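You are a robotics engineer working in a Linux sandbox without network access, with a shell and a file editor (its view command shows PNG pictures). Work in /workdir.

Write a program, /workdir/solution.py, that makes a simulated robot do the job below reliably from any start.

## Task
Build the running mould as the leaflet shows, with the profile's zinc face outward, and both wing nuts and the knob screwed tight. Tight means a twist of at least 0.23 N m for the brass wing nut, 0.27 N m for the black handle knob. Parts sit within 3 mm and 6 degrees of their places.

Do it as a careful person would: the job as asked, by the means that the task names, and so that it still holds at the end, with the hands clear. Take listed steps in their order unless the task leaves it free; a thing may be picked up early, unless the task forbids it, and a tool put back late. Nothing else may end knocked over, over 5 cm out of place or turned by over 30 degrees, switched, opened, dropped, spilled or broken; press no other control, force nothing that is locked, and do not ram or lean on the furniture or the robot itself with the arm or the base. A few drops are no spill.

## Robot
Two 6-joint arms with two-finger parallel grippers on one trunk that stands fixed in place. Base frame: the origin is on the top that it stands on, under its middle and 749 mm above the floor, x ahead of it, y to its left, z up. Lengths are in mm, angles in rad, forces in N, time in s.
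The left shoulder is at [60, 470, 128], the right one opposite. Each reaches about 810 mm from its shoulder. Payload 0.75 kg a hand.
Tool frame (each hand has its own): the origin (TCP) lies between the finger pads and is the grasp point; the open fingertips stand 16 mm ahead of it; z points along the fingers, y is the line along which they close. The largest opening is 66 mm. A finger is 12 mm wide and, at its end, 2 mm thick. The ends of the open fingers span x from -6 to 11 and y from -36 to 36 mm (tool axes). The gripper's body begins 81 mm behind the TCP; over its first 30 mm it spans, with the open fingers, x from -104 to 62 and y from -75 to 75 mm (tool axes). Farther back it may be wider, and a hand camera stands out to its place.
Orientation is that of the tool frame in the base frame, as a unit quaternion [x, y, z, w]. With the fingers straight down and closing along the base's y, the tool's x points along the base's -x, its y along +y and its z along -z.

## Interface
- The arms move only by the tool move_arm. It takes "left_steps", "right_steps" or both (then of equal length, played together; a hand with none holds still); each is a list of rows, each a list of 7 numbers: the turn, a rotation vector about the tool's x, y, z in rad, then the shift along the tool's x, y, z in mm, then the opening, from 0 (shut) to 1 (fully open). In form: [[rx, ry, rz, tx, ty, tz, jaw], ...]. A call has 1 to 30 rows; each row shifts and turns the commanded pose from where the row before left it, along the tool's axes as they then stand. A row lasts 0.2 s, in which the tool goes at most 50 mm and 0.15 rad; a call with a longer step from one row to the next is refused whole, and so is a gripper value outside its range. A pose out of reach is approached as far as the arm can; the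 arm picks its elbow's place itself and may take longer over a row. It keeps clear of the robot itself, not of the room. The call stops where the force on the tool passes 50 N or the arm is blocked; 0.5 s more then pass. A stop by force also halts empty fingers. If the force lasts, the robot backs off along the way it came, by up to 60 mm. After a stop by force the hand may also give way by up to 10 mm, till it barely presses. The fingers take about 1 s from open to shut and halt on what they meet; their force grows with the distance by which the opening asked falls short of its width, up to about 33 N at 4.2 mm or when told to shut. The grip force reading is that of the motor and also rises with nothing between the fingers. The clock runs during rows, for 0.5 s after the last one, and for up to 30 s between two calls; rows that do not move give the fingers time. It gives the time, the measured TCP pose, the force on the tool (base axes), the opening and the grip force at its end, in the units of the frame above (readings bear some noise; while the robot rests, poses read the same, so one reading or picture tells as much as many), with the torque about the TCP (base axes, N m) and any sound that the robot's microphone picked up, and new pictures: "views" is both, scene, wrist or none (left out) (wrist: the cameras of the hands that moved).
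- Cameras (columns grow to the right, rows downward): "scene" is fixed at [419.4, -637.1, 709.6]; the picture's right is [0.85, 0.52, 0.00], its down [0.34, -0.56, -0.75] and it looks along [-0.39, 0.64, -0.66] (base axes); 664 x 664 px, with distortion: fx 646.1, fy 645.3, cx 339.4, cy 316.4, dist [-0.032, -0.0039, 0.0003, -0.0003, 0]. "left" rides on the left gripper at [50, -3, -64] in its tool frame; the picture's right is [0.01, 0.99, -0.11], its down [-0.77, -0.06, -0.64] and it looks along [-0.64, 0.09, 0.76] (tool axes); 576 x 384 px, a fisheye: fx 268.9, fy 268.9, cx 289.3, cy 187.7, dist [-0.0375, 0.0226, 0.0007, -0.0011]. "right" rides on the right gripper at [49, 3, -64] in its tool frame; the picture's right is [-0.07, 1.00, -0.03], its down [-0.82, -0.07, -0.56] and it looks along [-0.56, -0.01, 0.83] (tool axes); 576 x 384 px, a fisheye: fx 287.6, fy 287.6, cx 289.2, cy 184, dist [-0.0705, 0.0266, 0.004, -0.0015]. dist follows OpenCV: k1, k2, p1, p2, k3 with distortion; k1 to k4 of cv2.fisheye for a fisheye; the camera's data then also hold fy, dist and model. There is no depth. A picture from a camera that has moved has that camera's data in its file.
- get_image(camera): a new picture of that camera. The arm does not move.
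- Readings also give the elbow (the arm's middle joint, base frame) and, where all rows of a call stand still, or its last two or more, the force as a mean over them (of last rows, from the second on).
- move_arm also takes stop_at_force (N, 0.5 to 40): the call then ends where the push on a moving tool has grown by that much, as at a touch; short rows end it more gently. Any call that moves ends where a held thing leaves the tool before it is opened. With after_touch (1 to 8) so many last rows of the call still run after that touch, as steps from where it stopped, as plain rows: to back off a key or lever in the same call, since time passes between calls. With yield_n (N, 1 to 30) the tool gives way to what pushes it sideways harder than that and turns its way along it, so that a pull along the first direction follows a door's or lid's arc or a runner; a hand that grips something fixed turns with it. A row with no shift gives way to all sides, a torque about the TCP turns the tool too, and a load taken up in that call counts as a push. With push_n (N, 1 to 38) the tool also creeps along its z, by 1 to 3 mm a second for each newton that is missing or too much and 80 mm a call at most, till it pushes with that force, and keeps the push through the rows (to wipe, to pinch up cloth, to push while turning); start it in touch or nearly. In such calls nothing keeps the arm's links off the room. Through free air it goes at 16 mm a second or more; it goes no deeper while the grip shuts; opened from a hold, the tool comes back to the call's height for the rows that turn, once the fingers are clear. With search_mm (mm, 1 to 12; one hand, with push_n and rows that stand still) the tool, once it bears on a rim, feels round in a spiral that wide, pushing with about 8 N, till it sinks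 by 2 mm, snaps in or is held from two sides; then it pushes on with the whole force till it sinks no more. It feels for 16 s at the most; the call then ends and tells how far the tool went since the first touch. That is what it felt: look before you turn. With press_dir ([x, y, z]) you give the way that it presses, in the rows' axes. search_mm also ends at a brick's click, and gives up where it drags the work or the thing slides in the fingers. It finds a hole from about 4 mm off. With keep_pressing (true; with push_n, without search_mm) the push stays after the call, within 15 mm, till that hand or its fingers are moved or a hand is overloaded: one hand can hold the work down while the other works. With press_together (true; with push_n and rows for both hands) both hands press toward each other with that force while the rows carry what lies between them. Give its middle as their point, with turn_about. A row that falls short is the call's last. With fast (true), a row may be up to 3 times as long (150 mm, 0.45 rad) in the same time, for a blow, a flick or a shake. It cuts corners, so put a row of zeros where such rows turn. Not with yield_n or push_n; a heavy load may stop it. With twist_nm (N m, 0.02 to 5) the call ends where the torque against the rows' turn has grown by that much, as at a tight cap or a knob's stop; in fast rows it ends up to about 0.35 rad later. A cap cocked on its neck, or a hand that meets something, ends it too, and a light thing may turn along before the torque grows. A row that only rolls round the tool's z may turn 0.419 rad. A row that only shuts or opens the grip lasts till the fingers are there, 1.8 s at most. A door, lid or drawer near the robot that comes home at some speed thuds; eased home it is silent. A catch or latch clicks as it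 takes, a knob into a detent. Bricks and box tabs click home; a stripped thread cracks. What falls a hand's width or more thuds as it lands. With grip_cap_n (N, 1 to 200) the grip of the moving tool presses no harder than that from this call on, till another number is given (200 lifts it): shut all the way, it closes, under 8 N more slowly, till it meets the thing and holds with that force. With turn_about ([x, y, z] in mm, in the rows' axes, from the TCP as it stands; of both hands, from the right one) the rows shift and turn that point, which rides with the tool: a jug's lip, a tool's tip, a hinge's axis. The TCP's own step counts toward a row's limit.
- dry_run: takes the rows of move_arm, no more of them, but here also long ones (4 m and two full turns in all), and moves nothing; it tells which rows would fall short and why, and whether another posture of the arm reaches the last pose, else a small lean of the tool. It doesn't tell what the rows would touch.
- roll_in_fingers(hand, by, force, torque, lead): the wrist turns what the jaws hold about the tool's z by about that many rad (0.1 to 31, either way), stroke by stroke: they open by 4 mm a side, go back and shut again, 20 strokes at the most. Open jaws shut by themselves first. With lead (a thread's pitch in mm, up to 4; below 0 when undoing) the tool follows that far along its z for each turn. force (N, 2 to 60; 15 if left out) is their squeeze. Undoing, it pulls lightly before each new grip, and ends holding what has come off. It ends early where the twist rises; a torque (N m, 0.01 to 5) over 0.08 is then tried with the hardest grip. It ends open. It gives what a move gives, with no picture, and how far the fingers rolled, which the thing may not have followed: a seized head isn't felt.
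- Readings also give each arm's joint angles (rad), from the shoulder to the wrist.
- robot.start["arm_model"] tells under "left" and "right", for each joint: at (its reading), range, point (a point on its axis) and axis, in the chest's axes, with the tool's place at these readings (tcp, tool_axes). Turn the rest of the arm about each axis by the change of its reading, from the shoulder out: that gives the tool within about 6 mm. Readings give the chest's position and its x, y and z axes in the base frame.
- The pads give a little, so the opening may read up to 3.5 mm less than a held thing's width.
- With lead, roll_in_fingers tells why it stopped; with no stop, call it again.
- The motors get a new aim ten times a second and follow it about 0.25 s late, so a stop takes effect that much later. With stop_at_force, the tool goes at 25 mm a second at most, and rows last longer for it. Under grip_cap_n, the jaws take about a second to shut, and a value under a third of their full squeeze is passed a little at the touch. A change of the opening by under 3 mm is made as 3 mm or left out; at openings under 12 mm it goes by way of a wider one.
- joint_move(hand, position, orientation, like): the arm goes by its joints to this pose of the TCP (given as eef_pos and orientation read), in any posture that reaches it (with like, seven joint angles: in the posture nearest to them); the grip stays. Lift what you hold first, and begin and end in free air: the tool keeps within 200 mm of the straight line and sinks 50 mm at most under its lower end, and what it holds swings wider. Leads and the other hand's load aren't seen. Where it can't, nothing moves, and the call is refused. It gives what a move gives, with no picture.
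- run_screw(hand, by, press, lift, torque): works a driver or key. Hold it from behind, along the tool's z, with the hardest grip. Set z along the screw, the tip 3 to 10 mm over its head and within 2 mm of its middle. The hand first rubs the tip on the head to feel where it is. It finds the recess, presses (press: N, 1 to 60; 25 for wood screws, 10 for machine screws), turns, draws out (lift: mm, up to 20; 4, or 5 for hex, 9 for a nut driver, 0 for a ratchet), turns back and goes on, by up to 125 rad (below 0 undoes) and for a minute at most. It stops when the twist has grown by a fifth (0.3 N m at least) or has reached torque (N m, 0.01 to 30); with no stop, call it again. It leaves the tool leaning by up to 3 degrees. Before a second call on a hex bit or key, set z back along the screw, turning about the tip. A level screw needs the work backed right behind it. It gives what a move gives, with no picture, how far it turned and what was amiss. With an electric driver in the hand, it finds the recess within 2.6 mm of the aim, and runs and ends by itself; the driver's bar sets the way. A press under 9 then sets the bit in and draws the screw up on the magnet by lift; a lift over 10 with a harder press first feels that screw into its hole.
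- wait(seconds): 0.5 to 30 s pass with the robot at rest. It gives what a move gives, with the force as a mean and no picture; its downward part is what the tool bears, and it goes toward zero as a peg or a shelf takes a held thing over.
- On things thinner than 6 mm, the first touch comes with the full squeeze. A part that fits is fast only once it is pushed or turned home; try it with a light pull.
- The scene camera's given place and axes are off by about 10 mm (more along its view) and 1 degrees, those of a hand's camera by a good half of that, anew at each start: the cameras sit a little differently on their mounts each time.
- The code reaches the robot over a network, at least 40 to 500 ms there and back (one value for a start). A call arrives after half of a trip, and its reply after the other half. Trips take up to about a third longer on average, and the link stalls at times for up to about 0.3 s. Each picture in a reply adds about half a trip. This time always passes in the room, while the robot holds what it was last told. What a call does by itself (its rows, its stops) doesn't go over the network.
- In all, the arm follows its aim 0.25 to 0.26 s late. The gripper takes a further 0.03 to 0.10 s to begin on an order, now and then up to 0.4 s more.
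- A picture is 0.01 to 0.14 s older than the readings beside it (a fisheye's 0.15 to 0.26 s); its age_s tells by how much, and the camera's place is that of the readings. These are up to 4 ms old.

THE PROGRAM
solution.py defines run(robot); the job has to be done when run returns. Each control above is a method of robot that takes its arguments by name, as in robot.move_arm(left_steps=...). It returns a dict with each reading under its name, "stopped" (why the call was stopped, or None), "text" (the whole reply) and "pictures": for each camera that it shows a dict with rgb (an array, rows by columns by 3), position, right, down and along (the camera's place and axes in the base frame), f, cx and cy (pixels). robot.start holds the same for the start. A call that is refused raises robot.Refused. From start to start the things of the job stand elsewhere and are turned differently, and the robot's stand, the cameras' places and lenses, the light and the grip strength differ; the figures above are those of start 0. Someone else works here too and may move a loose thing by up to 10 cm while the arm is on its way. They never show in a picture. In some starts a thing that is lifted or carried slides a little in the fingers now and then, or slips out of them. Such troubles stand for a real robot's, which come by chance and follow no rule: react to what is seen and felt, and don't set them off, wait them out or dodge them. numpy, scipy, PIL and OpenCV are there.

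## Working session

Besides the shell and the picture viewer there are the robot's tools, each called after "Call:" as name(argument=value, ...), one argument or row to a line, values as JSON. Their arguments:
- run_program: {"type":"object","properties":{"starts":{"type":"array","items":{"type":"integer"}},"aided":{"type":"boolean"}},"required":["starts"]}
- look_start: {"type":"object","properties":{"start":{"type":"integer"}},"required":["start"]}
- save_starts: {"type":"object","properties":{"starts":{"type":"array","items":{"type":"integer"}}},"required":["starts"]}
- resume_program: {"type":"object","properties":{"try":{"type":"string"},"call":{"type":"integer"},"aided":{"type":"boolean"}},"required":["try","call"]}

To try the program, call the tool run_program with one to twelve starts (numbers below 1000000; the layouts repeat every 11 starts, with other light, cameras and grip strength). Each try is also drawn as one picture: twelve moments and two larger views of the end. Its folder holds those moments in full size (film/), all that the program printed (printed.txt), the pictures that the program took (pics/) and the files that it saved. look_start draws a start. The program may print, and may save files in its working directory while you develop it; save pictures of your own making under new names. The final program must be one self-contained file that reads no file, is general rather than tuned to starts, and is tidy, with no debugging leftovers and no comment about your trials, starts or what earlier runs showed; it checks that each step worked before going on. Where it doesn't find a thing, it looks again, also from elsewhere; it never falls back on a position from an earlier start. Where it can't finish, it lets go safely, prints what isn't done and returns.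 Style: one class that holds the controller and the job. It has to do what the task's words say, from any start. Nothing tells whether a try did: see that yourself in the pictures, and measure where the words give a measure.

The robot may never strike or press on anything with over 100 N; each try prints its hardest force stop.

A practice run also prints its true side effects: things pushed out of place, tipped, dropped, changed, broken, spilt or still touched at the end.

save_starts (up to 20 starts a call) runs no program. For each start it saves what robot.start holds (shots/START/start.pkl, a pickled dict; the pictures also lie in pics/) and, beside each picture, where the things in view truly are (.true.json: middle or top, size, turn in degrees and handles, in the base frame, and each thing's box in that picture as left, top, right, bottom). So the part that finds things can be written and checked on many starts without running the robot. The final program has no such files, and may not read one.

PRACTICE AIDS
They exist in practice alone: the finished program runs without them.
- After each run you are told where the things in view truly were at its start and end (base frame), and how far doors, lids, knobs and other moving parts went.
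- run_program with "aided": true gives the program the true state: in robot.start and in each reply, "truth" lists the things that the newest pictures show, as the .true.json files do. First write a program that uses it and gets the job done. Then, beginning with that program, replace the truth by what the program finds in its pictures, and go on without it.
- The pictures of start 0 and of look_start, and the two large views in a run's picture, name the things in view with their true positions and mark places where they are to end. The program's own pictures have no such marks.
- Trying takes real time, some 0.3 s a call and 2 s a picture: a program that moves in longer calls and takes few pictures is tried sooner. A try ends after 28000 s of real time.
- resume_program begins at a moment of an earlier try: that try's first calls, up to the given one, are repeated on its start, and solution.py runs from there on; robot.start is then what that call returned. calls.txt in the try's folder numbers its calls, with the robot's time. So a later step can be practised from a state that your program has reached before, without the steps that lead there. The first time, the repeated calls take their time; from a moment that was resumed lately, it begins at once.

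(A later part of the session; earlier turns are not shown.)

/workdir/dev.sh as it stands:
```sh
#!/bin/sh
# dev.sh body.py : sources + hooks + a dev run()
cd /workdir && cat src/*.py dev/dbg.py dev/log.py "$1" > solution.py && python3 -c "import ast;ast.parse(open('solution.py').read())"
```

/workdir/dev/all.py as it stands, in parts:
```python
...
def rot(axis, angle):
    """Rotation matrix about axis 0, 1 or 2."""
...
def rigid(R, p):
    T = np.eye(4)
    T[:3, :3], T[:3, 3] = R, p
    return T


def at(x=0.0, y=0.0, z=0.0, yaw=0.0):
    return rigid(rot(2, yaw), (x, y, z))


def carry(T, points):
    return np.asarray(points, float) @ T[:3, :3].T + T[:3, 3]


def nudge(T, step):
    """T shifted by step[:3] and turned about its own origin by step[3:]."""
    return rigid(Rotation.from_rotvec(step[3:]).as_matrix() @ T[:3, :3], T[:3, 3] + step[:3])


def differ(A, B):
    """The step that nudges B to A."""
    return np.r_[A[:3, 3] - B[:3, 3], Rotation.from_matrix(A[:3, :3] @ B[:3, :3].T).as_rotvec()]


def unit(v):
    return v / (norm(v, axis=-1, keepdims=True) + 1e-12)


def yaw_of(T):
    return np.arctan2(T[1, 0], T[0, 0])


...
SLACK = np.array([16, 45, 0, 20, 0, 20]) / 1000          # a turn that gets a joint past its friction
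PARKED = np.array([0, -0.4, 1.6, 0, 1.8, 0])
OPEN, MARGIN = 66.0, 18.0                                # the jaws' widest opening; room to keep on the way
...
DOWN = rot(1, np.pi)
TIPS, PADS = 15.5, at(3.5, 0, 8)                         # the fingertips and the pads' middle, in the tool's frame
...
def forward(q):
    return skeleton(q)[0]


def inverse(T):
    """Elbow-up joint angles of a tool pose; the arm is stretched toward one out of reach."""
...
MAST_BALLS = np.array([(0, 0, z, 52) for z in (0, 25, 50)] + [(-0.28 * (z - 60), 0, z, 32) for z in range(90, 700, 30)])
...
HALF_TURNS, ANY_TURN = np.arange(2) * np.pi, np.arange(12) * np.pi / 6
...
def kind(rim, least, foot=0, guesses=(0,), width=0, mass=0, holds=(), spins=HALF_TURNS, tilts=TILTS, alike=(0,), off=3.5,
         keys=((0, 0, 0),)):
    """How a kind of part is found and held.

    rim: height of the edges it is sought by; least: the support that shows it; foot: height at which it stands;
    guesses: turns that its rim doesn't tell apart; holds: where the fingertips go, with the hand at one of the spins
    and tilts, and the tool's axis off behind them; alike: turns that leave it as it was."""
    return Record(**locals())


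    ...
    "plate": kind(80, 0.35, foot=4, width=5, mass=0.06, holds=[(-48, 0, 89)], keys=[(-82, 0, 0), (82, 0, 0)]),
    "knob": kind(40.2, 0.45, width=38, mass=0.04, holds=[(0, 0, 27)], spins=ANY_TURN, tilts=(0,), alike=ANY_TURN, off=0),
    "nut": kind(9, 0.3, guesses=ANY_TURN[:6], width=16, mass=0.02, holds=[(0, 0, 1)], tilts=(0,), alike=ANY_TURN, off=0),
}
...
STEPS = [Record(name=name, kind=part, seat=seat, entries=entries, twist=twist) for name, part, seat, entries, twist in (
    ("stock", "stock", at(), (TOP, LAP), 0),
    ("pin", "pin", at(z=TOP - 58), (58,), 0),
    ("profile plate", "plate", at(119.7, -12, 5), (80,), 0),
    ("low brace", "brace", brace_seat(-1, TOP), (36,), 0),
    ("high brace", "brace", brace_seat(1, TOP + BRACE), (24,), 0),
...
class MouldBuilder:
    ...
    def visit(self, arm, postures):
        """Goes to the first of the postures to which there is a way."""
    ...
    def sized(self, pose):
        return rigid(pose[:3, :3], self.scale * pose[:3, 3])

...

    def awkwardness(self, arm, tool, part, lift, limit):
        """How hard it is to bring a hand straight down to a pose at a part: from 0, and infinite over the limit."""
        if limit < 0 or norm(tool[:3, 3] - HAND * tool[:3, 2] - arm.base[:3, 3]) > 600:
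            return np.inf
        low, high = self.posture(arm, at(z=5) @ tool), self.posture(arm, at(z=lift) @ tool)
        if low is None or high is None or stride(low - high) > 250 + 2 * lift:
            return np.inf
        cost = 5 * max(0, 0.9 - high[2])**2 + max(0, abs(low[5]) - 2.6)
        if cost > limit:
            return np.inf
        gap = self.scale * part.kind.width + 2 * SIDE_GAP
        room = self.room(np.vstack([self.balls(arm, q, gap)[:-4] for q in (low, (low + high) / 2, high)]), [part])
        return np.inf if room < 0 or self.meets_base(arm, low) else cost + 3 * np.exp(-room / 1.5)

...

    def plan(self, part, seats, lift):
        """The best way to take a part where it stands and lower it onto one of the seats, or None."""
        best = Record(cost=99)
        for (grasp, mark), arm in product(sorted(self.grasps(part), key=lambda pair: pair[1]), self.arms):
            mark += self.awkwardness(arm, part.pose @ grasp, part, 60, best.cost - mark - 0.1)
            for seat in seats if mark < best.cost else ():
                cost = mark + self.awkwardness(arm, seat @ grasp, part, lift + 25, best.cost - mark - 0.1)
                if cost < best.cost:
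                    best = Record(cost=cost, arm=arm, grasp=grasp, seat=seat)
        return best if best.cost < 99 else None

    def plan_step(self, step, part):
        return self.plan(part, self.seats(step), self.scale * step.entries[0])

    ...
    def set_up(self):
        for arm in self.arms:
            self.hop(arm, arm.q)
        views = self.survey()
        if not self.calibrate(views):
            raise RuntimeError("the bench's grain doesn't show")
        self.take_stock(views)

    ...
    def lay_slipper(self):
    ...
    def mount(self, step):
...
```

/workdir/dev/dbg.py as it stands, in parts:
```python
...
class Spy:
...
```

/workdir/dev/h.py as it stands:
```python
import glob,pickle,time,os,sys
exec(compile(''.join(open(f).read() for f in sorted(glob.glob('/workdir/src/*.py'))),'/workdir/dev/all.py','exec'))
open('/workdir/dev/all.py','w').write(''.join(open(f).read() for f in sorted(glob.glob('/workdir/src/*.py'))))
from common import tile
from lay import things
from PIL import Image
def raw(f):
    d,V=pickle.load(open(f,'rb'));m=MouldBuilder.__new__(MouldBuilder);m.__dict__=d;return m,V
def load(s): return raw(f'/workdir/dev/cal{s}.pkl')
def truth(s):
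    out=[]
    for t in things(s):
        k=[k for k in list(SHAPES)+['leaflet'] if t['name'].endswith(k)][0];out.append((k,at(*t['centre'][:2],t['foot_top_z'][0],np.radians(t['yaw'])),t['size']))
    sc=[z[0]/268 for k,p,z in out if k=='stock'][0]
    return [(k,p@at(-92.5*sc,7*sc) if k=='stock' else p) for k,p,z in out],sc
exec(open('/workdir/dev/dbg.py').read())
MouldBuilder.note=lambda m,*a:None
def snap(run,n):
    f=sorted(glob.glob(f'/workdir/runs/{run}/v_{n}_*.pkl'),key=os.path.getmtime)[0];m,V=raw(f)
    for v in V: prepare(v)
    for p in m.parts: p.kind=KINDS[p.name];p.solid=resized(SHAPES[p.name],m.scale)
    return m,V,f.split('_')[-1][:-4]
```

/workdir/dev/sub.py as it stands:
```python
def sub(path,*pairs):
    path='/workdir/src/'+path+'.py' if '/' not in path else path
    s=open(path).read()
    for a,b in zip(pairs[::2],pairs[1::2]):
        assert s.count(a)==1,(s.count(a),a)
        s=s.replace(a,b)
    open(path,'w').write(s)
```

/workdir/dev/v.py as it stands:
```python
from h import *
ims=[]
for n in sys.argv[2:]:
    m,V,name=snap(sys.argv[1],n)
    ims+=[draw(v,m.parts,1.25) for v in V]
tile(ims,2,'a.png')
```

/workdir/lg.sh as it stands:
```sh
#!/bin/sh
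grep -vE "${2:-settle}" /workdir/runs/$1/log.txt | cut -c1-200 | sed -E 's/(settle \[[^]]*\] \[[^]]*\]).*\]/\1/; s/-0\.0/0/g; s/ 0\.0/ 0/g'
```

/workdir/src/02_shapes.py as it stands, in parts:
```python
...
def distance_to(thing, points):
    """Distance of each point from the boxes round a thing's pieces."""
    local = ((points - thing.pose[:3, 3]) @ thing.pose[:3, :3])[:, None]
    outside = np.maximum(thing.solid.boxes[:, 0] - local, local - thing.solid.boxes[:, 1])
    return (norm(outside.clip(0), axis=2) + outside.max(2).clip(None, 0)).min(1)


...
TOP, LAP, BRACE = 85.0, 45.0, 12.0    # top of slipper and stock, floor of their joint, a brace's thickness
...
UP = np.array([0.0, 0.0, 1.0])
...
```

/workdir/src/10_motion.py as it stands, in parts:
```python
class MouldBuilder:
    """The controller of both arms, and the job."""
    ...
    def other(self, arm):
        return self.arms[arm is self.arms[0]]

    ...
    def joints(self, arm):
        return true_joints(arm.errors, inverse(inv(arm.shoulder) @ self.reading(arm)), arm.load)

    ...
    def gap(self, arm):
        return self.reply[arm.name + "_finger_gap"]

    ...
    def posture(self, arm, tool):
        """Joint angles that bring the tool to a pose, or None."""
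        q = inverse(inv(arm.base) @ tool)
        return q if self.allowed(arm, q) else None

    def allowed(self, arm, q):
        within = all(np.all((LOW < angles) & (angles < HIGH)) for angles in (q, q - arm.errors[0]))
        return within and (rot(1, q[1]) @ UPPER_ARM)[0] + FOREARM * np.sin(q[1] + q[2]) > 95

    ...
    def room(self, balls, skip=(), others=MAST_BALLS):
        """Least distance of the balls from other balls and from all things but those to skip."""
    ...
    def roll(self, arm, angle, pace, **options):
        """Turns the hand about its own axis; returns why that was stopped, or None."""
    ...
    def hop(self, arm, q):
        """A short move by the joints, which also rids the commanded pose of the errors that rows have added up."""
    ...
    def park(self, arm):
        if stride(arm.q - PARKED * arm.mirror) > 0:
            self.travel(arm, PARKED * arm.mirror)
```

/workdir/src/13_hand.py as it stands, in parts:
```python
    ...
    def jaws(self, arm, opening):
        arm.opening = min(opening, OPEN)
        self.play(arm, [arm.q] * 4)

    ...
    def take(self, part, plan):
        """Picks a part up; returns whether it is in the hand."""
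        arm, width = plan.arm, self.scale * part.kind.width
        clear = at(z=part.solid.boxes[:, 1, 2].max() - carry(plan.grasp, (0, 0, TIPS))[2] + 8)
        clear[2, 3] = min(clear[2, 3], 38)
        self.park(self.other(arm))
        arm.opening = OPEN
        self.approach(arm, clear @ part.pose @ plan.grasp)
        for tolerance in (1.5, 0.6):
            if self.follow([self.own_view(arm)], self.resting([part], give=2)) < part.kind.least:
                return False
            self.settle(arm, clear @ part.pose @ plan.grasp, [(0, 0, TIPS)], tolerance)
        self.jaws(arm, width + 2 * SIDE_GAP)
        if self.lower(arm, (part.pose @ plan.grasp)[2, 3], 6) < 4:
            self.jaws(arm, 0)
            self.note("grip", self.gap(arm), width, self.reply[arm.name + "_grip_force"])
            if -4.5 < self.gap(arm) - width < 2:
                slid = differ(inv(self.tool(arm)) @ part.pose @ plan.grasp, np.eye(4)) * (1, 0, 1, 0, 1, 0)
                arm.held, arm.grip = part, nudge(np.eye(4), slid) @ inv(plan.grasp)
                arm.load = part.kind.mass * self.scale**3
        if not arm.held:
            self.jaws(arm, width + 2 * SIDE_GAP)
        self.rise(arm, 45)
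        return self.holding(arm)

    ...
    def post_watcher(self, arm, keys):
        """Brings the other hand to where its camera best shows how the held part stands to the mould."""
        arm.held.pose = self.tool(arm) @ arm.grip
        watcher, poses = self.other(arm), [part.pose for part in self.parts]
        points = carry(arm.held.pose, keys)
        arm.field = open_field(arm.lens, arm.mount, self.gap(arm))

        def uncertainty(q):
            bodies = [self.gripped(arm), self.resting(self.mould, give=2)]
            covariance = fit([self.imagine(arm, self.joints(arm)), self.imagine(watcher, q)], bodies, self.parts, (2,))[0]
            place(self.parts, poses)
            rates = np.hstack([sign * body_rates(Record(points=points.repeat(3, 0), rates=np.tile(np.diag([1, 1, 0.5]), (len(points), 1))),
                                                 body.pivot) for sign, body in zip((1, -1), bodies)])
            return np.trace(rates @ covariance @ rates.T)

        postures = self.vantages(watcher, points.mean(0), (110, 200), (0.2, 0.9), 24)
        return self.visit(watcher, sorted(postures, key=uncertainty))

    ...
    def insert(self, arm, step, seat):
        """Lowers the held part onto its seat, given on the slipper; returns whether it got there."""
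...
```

```bash
cd /workdir
python3 - <<'EOF'
import sys; sys.path.insert(0,'/workdir/dev')
from sub import sub
s=open('/workdir/src/13_hand.py').read()
s+='''    # ------------------------------------------------------------ screwing

    def steady(self, arm, stud):
        """Sets the other hand's fingertips against the mould, where they keep it from turning about a stud."""
        helper, found = self.other(arm), []
        swept = np.vstack([self.balls(arm, arm.q + turn * ROLL) for turn in STROKE])
        edges = np.vstack([carry(part.pose, part.solid.spots) for part in self.mould[:2]])
        edges = edges[np.abs(edges[:, 2] - self.bench - self.scale * TOP) < 7]
        self.jaws(helper, 0)

        def play_left(balls, turn):
            points = carry(stud @ at(yaw=turn) @ inv(stud), balls[:, :3])
            return min((distance_to(part, points) - balls[:, 3]).min() for part in self.mould[:3])

        for attempt in range(12000):
            edge = self.random.choice(edges)
            ahead, reach = unit(np.cross(edge - stud[:3, 3], UP)), edge - helper.base[:3, 3]
            heading, lean, spin = self.random.uniform((-1, 0, 0), (1, 1.2, 2 * np.pi))
            turn = rot(2, np.arctan2(reach[1], reach[0]) + heading) @ rot(1, np.pi - lean) @ rot(2, spin)
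            tool = rigid(turn, edge + self.random.uniform(3, 25) * ahead - 22 * UP) @ at(z=-TIPS)
            q, off = self.posture(helper, tool), self.posture(helper, at(*15 * ahead + 10 * UP) @ tool)
            if q is None or off is None or q[2] < 0.65:
                continue
            balls = self.balls(helper, q)[:-4]
            lever = (play_left(balls[:22], -0.05) - play_left(balls[:22], 0)) / 0.05
            if (lever > 65 and abs(play_left(balls[:22], 0)) < 1 and play_left(balls[:22], 0.08) < -5
                    and self.room(balls, self.mould[:3] + [arm.held], np.vstack([MAST_BALLS, swept]) + (0, 0, 0, 14)) > 4
                    and self.room(self.balls(helper, off)[:-4], [arm.held]) > 9):
                found.append((lever, q, off))
            if len(found) == 10:
                break
        for lever, q, off in sorted(found, key=lambda choice: -choice[0]):
            if self.visit(helper, [off]):
                self.note("steady", attempt, len(found), lever, q)
                self.hop(helper, q)
                return off
        raise RuntimeError("the other hand can't get to the mould to steady it")

    def twist(self, arm):
        return self.reply[arm.name + "_ft_torque"][2]

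    def screw(self, arm, step):
        """Screws the held part down its stud, half a turn at a time, and tightens it."""
        part, width = arm.held, self.scale * arm.held.kind.width
        stud = self.mould[0].pose @ self.sized(step.seat)
        aside = self.steady(arm, stud)
        goal = inverse(inv(arm.base) @ rigid(rot(2, yaw_of(self.tool(arm)) + np.pi) @ DOWN,
                                             carry(stud, (0, 0, TIPS + self.scale * part.kind.holds[0][2] + 3.5))))
        self.hop(arm, arm.q - arm.lead)
        self.roll(arm, np.pi, 0.11)
        arm.held, arm.load, idle = None, 0.0, [self.twist(arm)]
        for stroke in range(24):
            self.jaws(arm, OPEN - 10)
            self.roll(arm, -np.pi, 0.39)
            arm.q = arm.q + 0.5 * (goal - self.joints(arm)) * (1 - ROLL)
            self.jaws(arm, width + part.kind.fork)
            stopped = self.roll(arm, np.pi, 0.11, twist_nm=0.2)
            self.note("stroke", self.tool(arm)[:3, 3] - (arm.base @ forward(goal))[:3, 3], self.gap(arm), self.twist(arm), np.array(self.reply[arm.name + "_ft_force"]))
            if stopped:
                break
            idle.append(self.twist(arm))
        for _ in range(10):
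            self.roll(arm, 0.02, 0.02)
            self.note("tight", self.joints(arm)[5], self.gap(arm), self.twist(arm) - np.median(idle), np.array(self.reply[arm.name + "_ft_force"]))
            if self.twist(arm) - np.median(idle) > step.twist:
                break
        self.roll(arm, -0.03, 0.02)
        self.jaws(arm, OPEN - 10)
        self.hop(self.other(arm), aside)
        part.pose = rigid(rot(2, yaw_of(self.tool(arm)) + 0.5), stud[:3, 3])

'''
open('/workdir/src/13_hand.py','w').write(s)
sub('01_geom','PARKED =','''ROLL, STROKE = np.eye(6)[5], np.linspace(-0.3, 3.6, 7)   # the last joint, and the turns it makes to drive a nut
PARKED =''')
sub('05_job','keys=((0, 0, 0),)):','keys=((0, 0, 0),), fork=0):','''[(0, 0, 27)], spins=ANY_TURN, tilts=(0,), alike=ANY_TURN, off=0),''','''[(0, 0, 25)], spins=ANY_TURN, tilts=(0,), alike=ANY_TURN, off=0, fork=-3.5),''',
'[(0, 0, 1)], tilts=(0,), alike=ANY_TURN, off=0),','[(0, 0, 1)], tilts=(0,), alike=ANY_TURN, off=0, fork=2.5),')
sub('12_plan','def awkwardness(self, arm, tool, part, lift, limit):','def awkwardness(self, arm, tool, part, lift, limit, turns=(0,)):',
'''        if cost > limit:
''','''        turned = [low + turn * ROLL for turn in turns]
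        if cost > limit or not all(self.allowed(arm, q) for q in turned):
''','for q in (low, (low + high) / 2, high)]), [part])','for q in turned + [(low + high) / 2, high]]), [part],\n                         MAST_BALLS + (0, 0, 0, 12))',
'lift + 25, best.cost - mark - 0.1)','lift + 20, best.cost - mark - 0.1, turns)','        best = Record(cost=99)\n','        best = Record(cost=99)\n',
'def plan(self, part, seats, lift):','def plan(self, part, seats, lift, turns=(0,)):','self.scale * step.entries[0])','self.scale * step.entries[0], STROKE if step.twist else (0,))')
sub('13_hand','''        watcher, poses = self.other(arm), [part.pose for part in self.parts]
''','''        watcher, poses = self.other(arm), [part.pose for part in self.parts]
        if watcher.opening < OPEN:
            self.jaws(watcher, OPEN)
''','''                slid = differ(inv(self.tool(arm)) @ part.pose @ plan.grasp, np.eye(4)) * (1, 0, 1, 0, 1, 0)
                arm.held, arm.grip = part, nudge(np.eye(4), slid) @ inv(plan.grasp)
''','''                slid = differ(inv(self.tool(arm)) @ part.pose @ plan.grasp, np.eye(4)) * (1, 0, 1, 0, 1, 0)
                arm.held, arm.grip = part, nudge(np.eye(4), slid) @ inv(plan.grasp)
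''')
EOF
cat > dev/r1.py <<'EOF'
def run(robot):
    m=MouldBuilder(Spy(robot))
    try:
        m.set_up();m.lay_slipper()
        for st in STEPS: m.mount(st)
        for a in m.arms: m.park(a)
    except Exception:
        import traceback;print(traceback.format_exc()[-300:])
EOF
sed -i 's| s/-0\\.0/0/g; s/ 0\\.0/ 0/g||' lg.sh; cat lg.sh; ./dev.sh dev/r1.py
```

```text
#!/bin/sh
grep -vE "${2:-settle}" /workdir/runs/$1/log.txt | cut -c1-200 | sed -E 's/(settle \[[^]]*\] \[[^]]*\]).*\]/\1/;'
```

Call:
run_program(
  starts=[4],
  aided=true,
)

```text
start 4: the program ran to its end; ended at 505 s after 320 calls; force stops 0; side effects: horse profile is still touched; picture: runs/017_start4/film.png
truly, at the start (base frame, mm): slotted beech slipper middle [168.0, 153.0, 54.0], turned -107.0 degrees; notched pine stock middle [142.0, -213.0, 54.0], turned 107.0 degrees; zinc profile plate middle [224.0, -156.0, 51.0], turned -68.0 degrees; red-headed locking pin middle [263.0, -252.0, 36.0], turned 147.0 degrees; dark wooden brace middle [158.0, 271.0, 3.0], turned 12.0 degrees; dark wooden brace middle [149.0, 342.0, 3.0], turned 11.0 degrees; brass wing nut middle [10.0, -106.0, 6.0], turned -115.0 degrees; brass wing nut middle [-3.0, -208.0, 6.0], turned -81.0 degrees; black handle knob middle [38.0, -285.0, 23.0], turned -61.0 degrees; leaflet middle [453.0, 197.0, 128.0], turned -98.0 degrees; slotted wooden block middle [229.0, -169.0, 9.0], turned 112.0 degrees
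truly, at the end (base frame, mm): slotted beech slipper middle [165.0, 29.0, 54.0], turned -110.0 degrees; notched pine stock middle [128.0, -50.0, 54.0], turned -110.0 degrees; zinc profile plate middle [111.0, -83.0, 81.0], turned -110.0 degrees; red-headed locking pin middle [165.0, 29.0, 58.0], turned 37.0 degrees; dark wooden brace middle [158.0, 271.0, 3.0], turned 12.0 degrees; dark wooden brace middle [149.0, 342.0, 3.0], turned 11.0 degrees; brass wing nut middle [10.0, -106.0, 6.0], turned -115.0 degrees; brass wing nut middle [-3.0, -208.0, 6.0], turned -81.0 degrees; black handle knob middle [38.0, -285.0, 23.0], turned -61.0 degrees; slotted wooden block middle [223.0, -177.0, 9.0], turned 110.0 degrees; leaflet middle [453.0, 197.0, 128.0], turned -98.0 degrees
a,**k);after(self,r,*a,**k);return r
  File "solution.py", line 1406, in insert
    self.measure(arm, watched)
    ~~~~~~~~~~~~^^^^^^^^^^^^^^
  File "solution.py", line 1380, in measure
    raise RuntimeError(f"the {body.parts[0].name} isn't where it was")
RuntimeError: the plate isn't where it was
```

```bash
cd /workdir; ./lg.sh 017_start4 "settle|follow|lower" | tail -70
```

```text
  72 bench -1.87
  72 find brace True [162.5 271.1 -2.1 12.3]
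  72 find brace True [153.7 342.1 -1.9 11.0]
  72 find slipper True [172.8 153.3 -1.5 -106.6]
  72 find stock True [166.7 -297.7 -2.1 107.5]
  72 find block True [233.6 -169.2 -2.5 112.0]
  72 find pin True [266.9 -252.7 1.5 -0.0]
  72 find plate True [227.5 -156.5 1.6 -67.8]
  72 find knob True [42.8 -285.5 -1.3 0.0]
  72 find nut True [1.5 -207.8 -2.0 99.6]
  72 find nut True [14.4 -105.9 -1.7 65.9]
  72 scale 0.94
  72 == checkpoint set_up t 136.70 cpu 50
  129 site [170.0 30.0 -1.9 -110.0]
  143 grip 37.50 37.72 32.00
  144 take slipper True left tilt 0.00 0.00
  157 == checkpoint slipper t 233.60 cpu 55
  173 grip 16.40 16.97 32.20
  174 take stock True right tilt 0.00 0.00
  183 watcher True [-53.0 118.7 74.3]
  185 off [0.1 -0.2 93.6 0.2 -0.6 93.6] [-1.2 -10.3 3.0]
  195 off [1.1 -0.2 85.9 0.8 -0.0 85.9] [-6.8 5.0 -10.2]
  199 off [-1.4 0.5 90.2 -1.2 0.4 90.2] [3.5 -3.6 1.4]
  211 off [0.1 0.0 87.8 0.1 -0.1 87.8] [-2.2 -2.0 2.2]
  217 down -0.40 [-0.8 -0.5 -0.1 -0.6 -0.4 -0.1] [3.5 -0.1 -2.7]
  217 == checkpoint inserted stock t 330.60 cpu 58
  220 == checkpoint stock t 339.10 cpu 58
  235 grip 15.20 16.69 32.10
  236 take pin True right tilt 0.00 0.03
  243 watcher True [91.4 57.8 111.7]
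  245 off [1.2 -1.2 67.2] [4.5 -2.1 0.5]
  251 off [0.0 -0.8 62.2] [-0.2 4.3 1.0]
  261 off [-0.1 -0.5 62.8] [-0.3 -3.0 -0.8]
  266 down -0.67 [0.2 -2.9 -1.1] [9.5 39.5 -1.9]
  266 == checkpoint inserted pin t 414.90 cpu 62
  269 == checkpoint pin t 423.70 cpu 62
  283 grip 4.00 4.71 32.60
  284 take plate True right tilt 0.00 0.00
  291 watcher True [112.9 110.9 120.0]
  293 off [2.2 -0.1 85.4 2.1 1.5 89.5] [-25.0 9.9 9.9]
  301 off [-0.1 -0.2 82.1 -0.1 -0.8 82.2] [0.5 4.0 -4.3]
  315 off [-0.3 -0.2 84.1 -0.3 0.3 83.6] [2.5 -2.3 3.4]
```

```bash
cd /workdir && ./lg.sh 017_start4 "xx" | tail -14; grep -E "^  (18[5-9]|19[0-9]|20[0-9]|21[01]) " runs/017_start4/log.txt | cut -c1-150; cd dev; python3 v.py 017_start4 315 320
```

```text
  301 follow slipper 2 0.99 [0.1 -0.0 -0.3 0.1 -0.1 -0.0]
  301 off [-0.1 -0.2 82.1 -0.1 -0.8 82.2] [0.5 4.0 -4.3]
  303 settle [0.1 0.5 0.6 0.3] [-0.2 -3.2 -1.2 3.9] 479.70
  305 settle [-0.7 -0.6 -1.6 -0.2] [0.3 1.8 2.4 -6.0] 481.90
  307 settle [0.2 -0.1 0.6 -0.3] [0.0 -1.6 -0.0 2.8] 484.00
  309 settle [0.7 0.0 0.0 0.3] [-0.3 2.5 -2.0 -4.2] 486.20
  311 settle [-0.7 0.2 0.1 -0.1] [-0.0 2.0 5.1 5.6] 488.30
  313 settle [-0.1 -0.2 0.4 -0.3] [-0.1 -0.4 -1.6 2.9] 490.50
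  315 follow plate 2 0.91 [-0.5 0.0 -0.9 -0.2 -0.1 -0.1]
  315 follow slipper 2 0.93 [-0.3 -0.1 -0.2 0.1 -0.1 -0.0]
  315 off [-0.3 -0.2 84.1 -0.3 0.3 83.6] [2.5 -2.3 3.4]
  317 lower [137.4 -24.0 6.4] [0.2 3.2 5.3] False
  318 lower [137.3 -23.8 0.6] [0.1 4.2 10.6] False
  320 follow plate 2 0.13 [-6.9 0.7 0.5 0.5 -0.6 0.4]
  185 follow stock 2 0.91 [0.8 0.1 -0.1 0.5 -0.0 -0.2]
  185 follow slipper 2 0.83 [0.3 -0.1 0.3 -0.0 0.2 -0.0]
  185 off [0.1 -0.2 93.6 0.2 -0.6 93.6] [-1.2 -10.3 3.0]
  187 settle [0.4 0.4 0.2 0.2] [1.5 5.3 -5.5 -2.1] [-2.4 4.7 -2.0 4.6 3.4 -5.2] [5.0 6.0 10.0 1.5 -1.5 9.6] 292.70
  189 settle [-0.9 0.2 -0.9 0.0] [0.4 3.2 0.4 3.5] [-0.9 3.1 -3.2 -1.0 3.0 2.8] [2.6 10.8 8.0 6.0 1.9 4.5] 294.90
  191 settle [0.5 -0.3 0.5 -0.0] [-1.0 -6.9 0.5 0.6] [0.9 -6.0 5.2 0.8 -6.1 1.4] [1.9 13.1 5.6 5.3 4.2 6.6] 297.10
  193 settle [0.2 -0.0 0.2 -0.1] [0.1 1.7 -0.7 -3.7] [-0.4 1.5 -1.7 0.4 2.0 -4.2] [2.4 10.1 8.2 5.6 1.2 7.3] 299.30
  195 follow stock 2 0.96 [1.1 0.5 1.9 0.0 0.7 0.2]
  195 follow slipper 2 0.53 [1.8 -0.2 -0.3 0.1 0.0 0.1]
  195 off [1.1 -0.2 85.9 0.8 -0.0 85.9] [-6.8 5.0 -10.2]
  197 settle [-0.1 0.4 0.1 0.4] [0.0 -1.4 4.0 -3.1] [1.4 -3.2 4.8 -3.7 -3.7 -1.1] [2.4 10.1 8.2 5.6 1.2 7.3] 302.90
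  199 follow stock 2 1.05 [-1.5 -0.4 -2.0 0.3 -0.5 -0.0]
  199 follow slipper 2 0.89 [-1.3 0.0 0.4 0.0 0.2 -0.2]
  199 off [-1.4 0.5 90.2 -1.2 0.4 90.2] [3.5 -3.6 1.4]
  201 settle [0.5 -0.1 0.7 -0.2] [-0.2 0.4 4.1 -5.7] [2.7 -0.6 0.1 -4.1 0.1 -2.3] [2.4 10.1 8.2 5.6 1.2 7.3] 306.60
  203 settle [-0.5 0.4 -0.6 0.4] [0.3 0.8 -3.1 4.3] [-2.3 0.5 0.3 3.0 0.5 1.6] [5.1 9.6 8.3 1.5 1.3 4.9] 308.80
  205 settle [0.4 -0.7 0.5 -0.5] [0.2 -2.7 1.8 -5.8] [0.8 -1.0 2.1 -1.2 -4.1 -4.8] [3.4 10.0 8.5 3.7 1.7 6.1] 310.90
  207 settle [-0.8 1.1 -0.8 1.0] [0.4 3.8 -0.9 8.8] [-0.6 0.9 0.1 0.0 3.0 8.1] [3.8 9.5 9.6 3.1 -0.3 3.7] 313.10
  209 settle [0.0 -0.6 -0.1 -0.4] [-0.3 -4.8 -2.3 1.5] [-1.4 -2.1 2.0 3.2 -4.2 -0.5] [3.5 9.9 9.6 3.2 1.1 7.8] 315.30
  211 follow stock 2 1.09 [-0.2 0.0 -0.1 -0.1 -0.1 -0.1]
  211 follow slipper 2 0.87 [0.2 0.0 0.3 0.0 0.1 0.0]
  211 off [0.1 0.0 87.8 0.1 -0.1 87.8] [-2.2 -2.0 2.2]
```

View /workdir/dev/a.png

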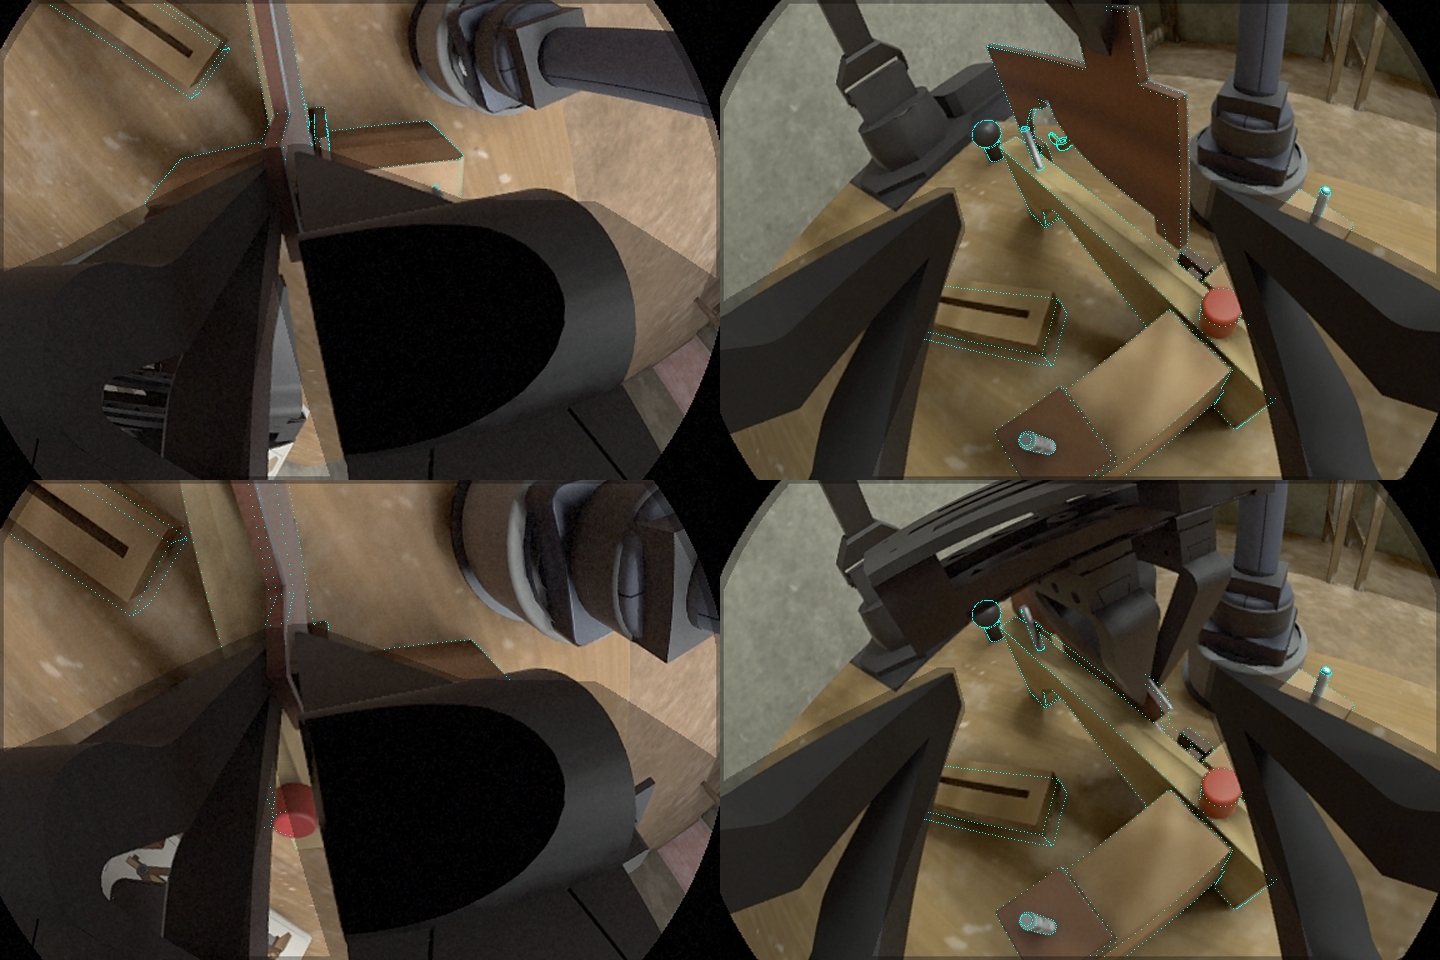

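```bash
cd /workdir; wc -l src/*.py dev/*.py; cat build.sh dev.sh lg.sh
```

```text
    16 src/00_head.py
   167 src/01_geom.py
   156 src/02_shapes.py
   224 src/03_edges.py
   117 src/04_calib.py
    58 src/05_job.py
   174 src/10_motion.py
   173 src/11_sight.py
   158 src/12_plan.py
   241 src/13_hand.py
    49 src/14_build.py
     7 src/99_run.py
  1540 dev/all.py
    66 dev/ba.py
    14 dev/c2.py
     9 dev/cal.py
    27 dev/common.py
    12 dev/ctl.py
     7 dev/ctl2.py
    11 dev/ctl3.py
    37 dev/dbg.py
    46 dev/design.py
    11 dev/det.py
    42 dev/dims.py
    48 dev/dims2.py
    19 dev/dry.py
    16 dev/dry2.py
    22 dev/h.py
    31 dev/kin.py
    22 dev/lay.py
     8 dev/leaf.py
    27 dev/log.py
    11 dev/mast.py
    13 dev/mos.py
    18 dev/ortho.py
    77 dev/pba.py
     8 dev/r1.py
     7 dev/r2.py
    15 dev/r3.py
    87 dev/rob.py
    23 dev/site_.py
     7 dev/sub.py
    16 dev/t.py
     6 dev/v.py
  3843 total
#!/bin/sh
cd /workdir && cat src/*.py > solution.py && python3 -c "import ast;ast.parse(open('solution.py').read())"
#!/bin/sh
# dev.sh body.py : sources + hooks + a dev run()
cd /workdir && cat src/*.py dev/dbg.py dev/log.py "$1" > solution.py && python3 -c "import ast;ast.parse(open('solution.py').read())"
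#!/bin/sh
grep -vE "${2:-settle}" /workdir/runs/$1/log.txt | cut -c1-200 | sed -E 's/(settle \[[^]]*\] \[[^]]*\]).*\]/\1/;'
```

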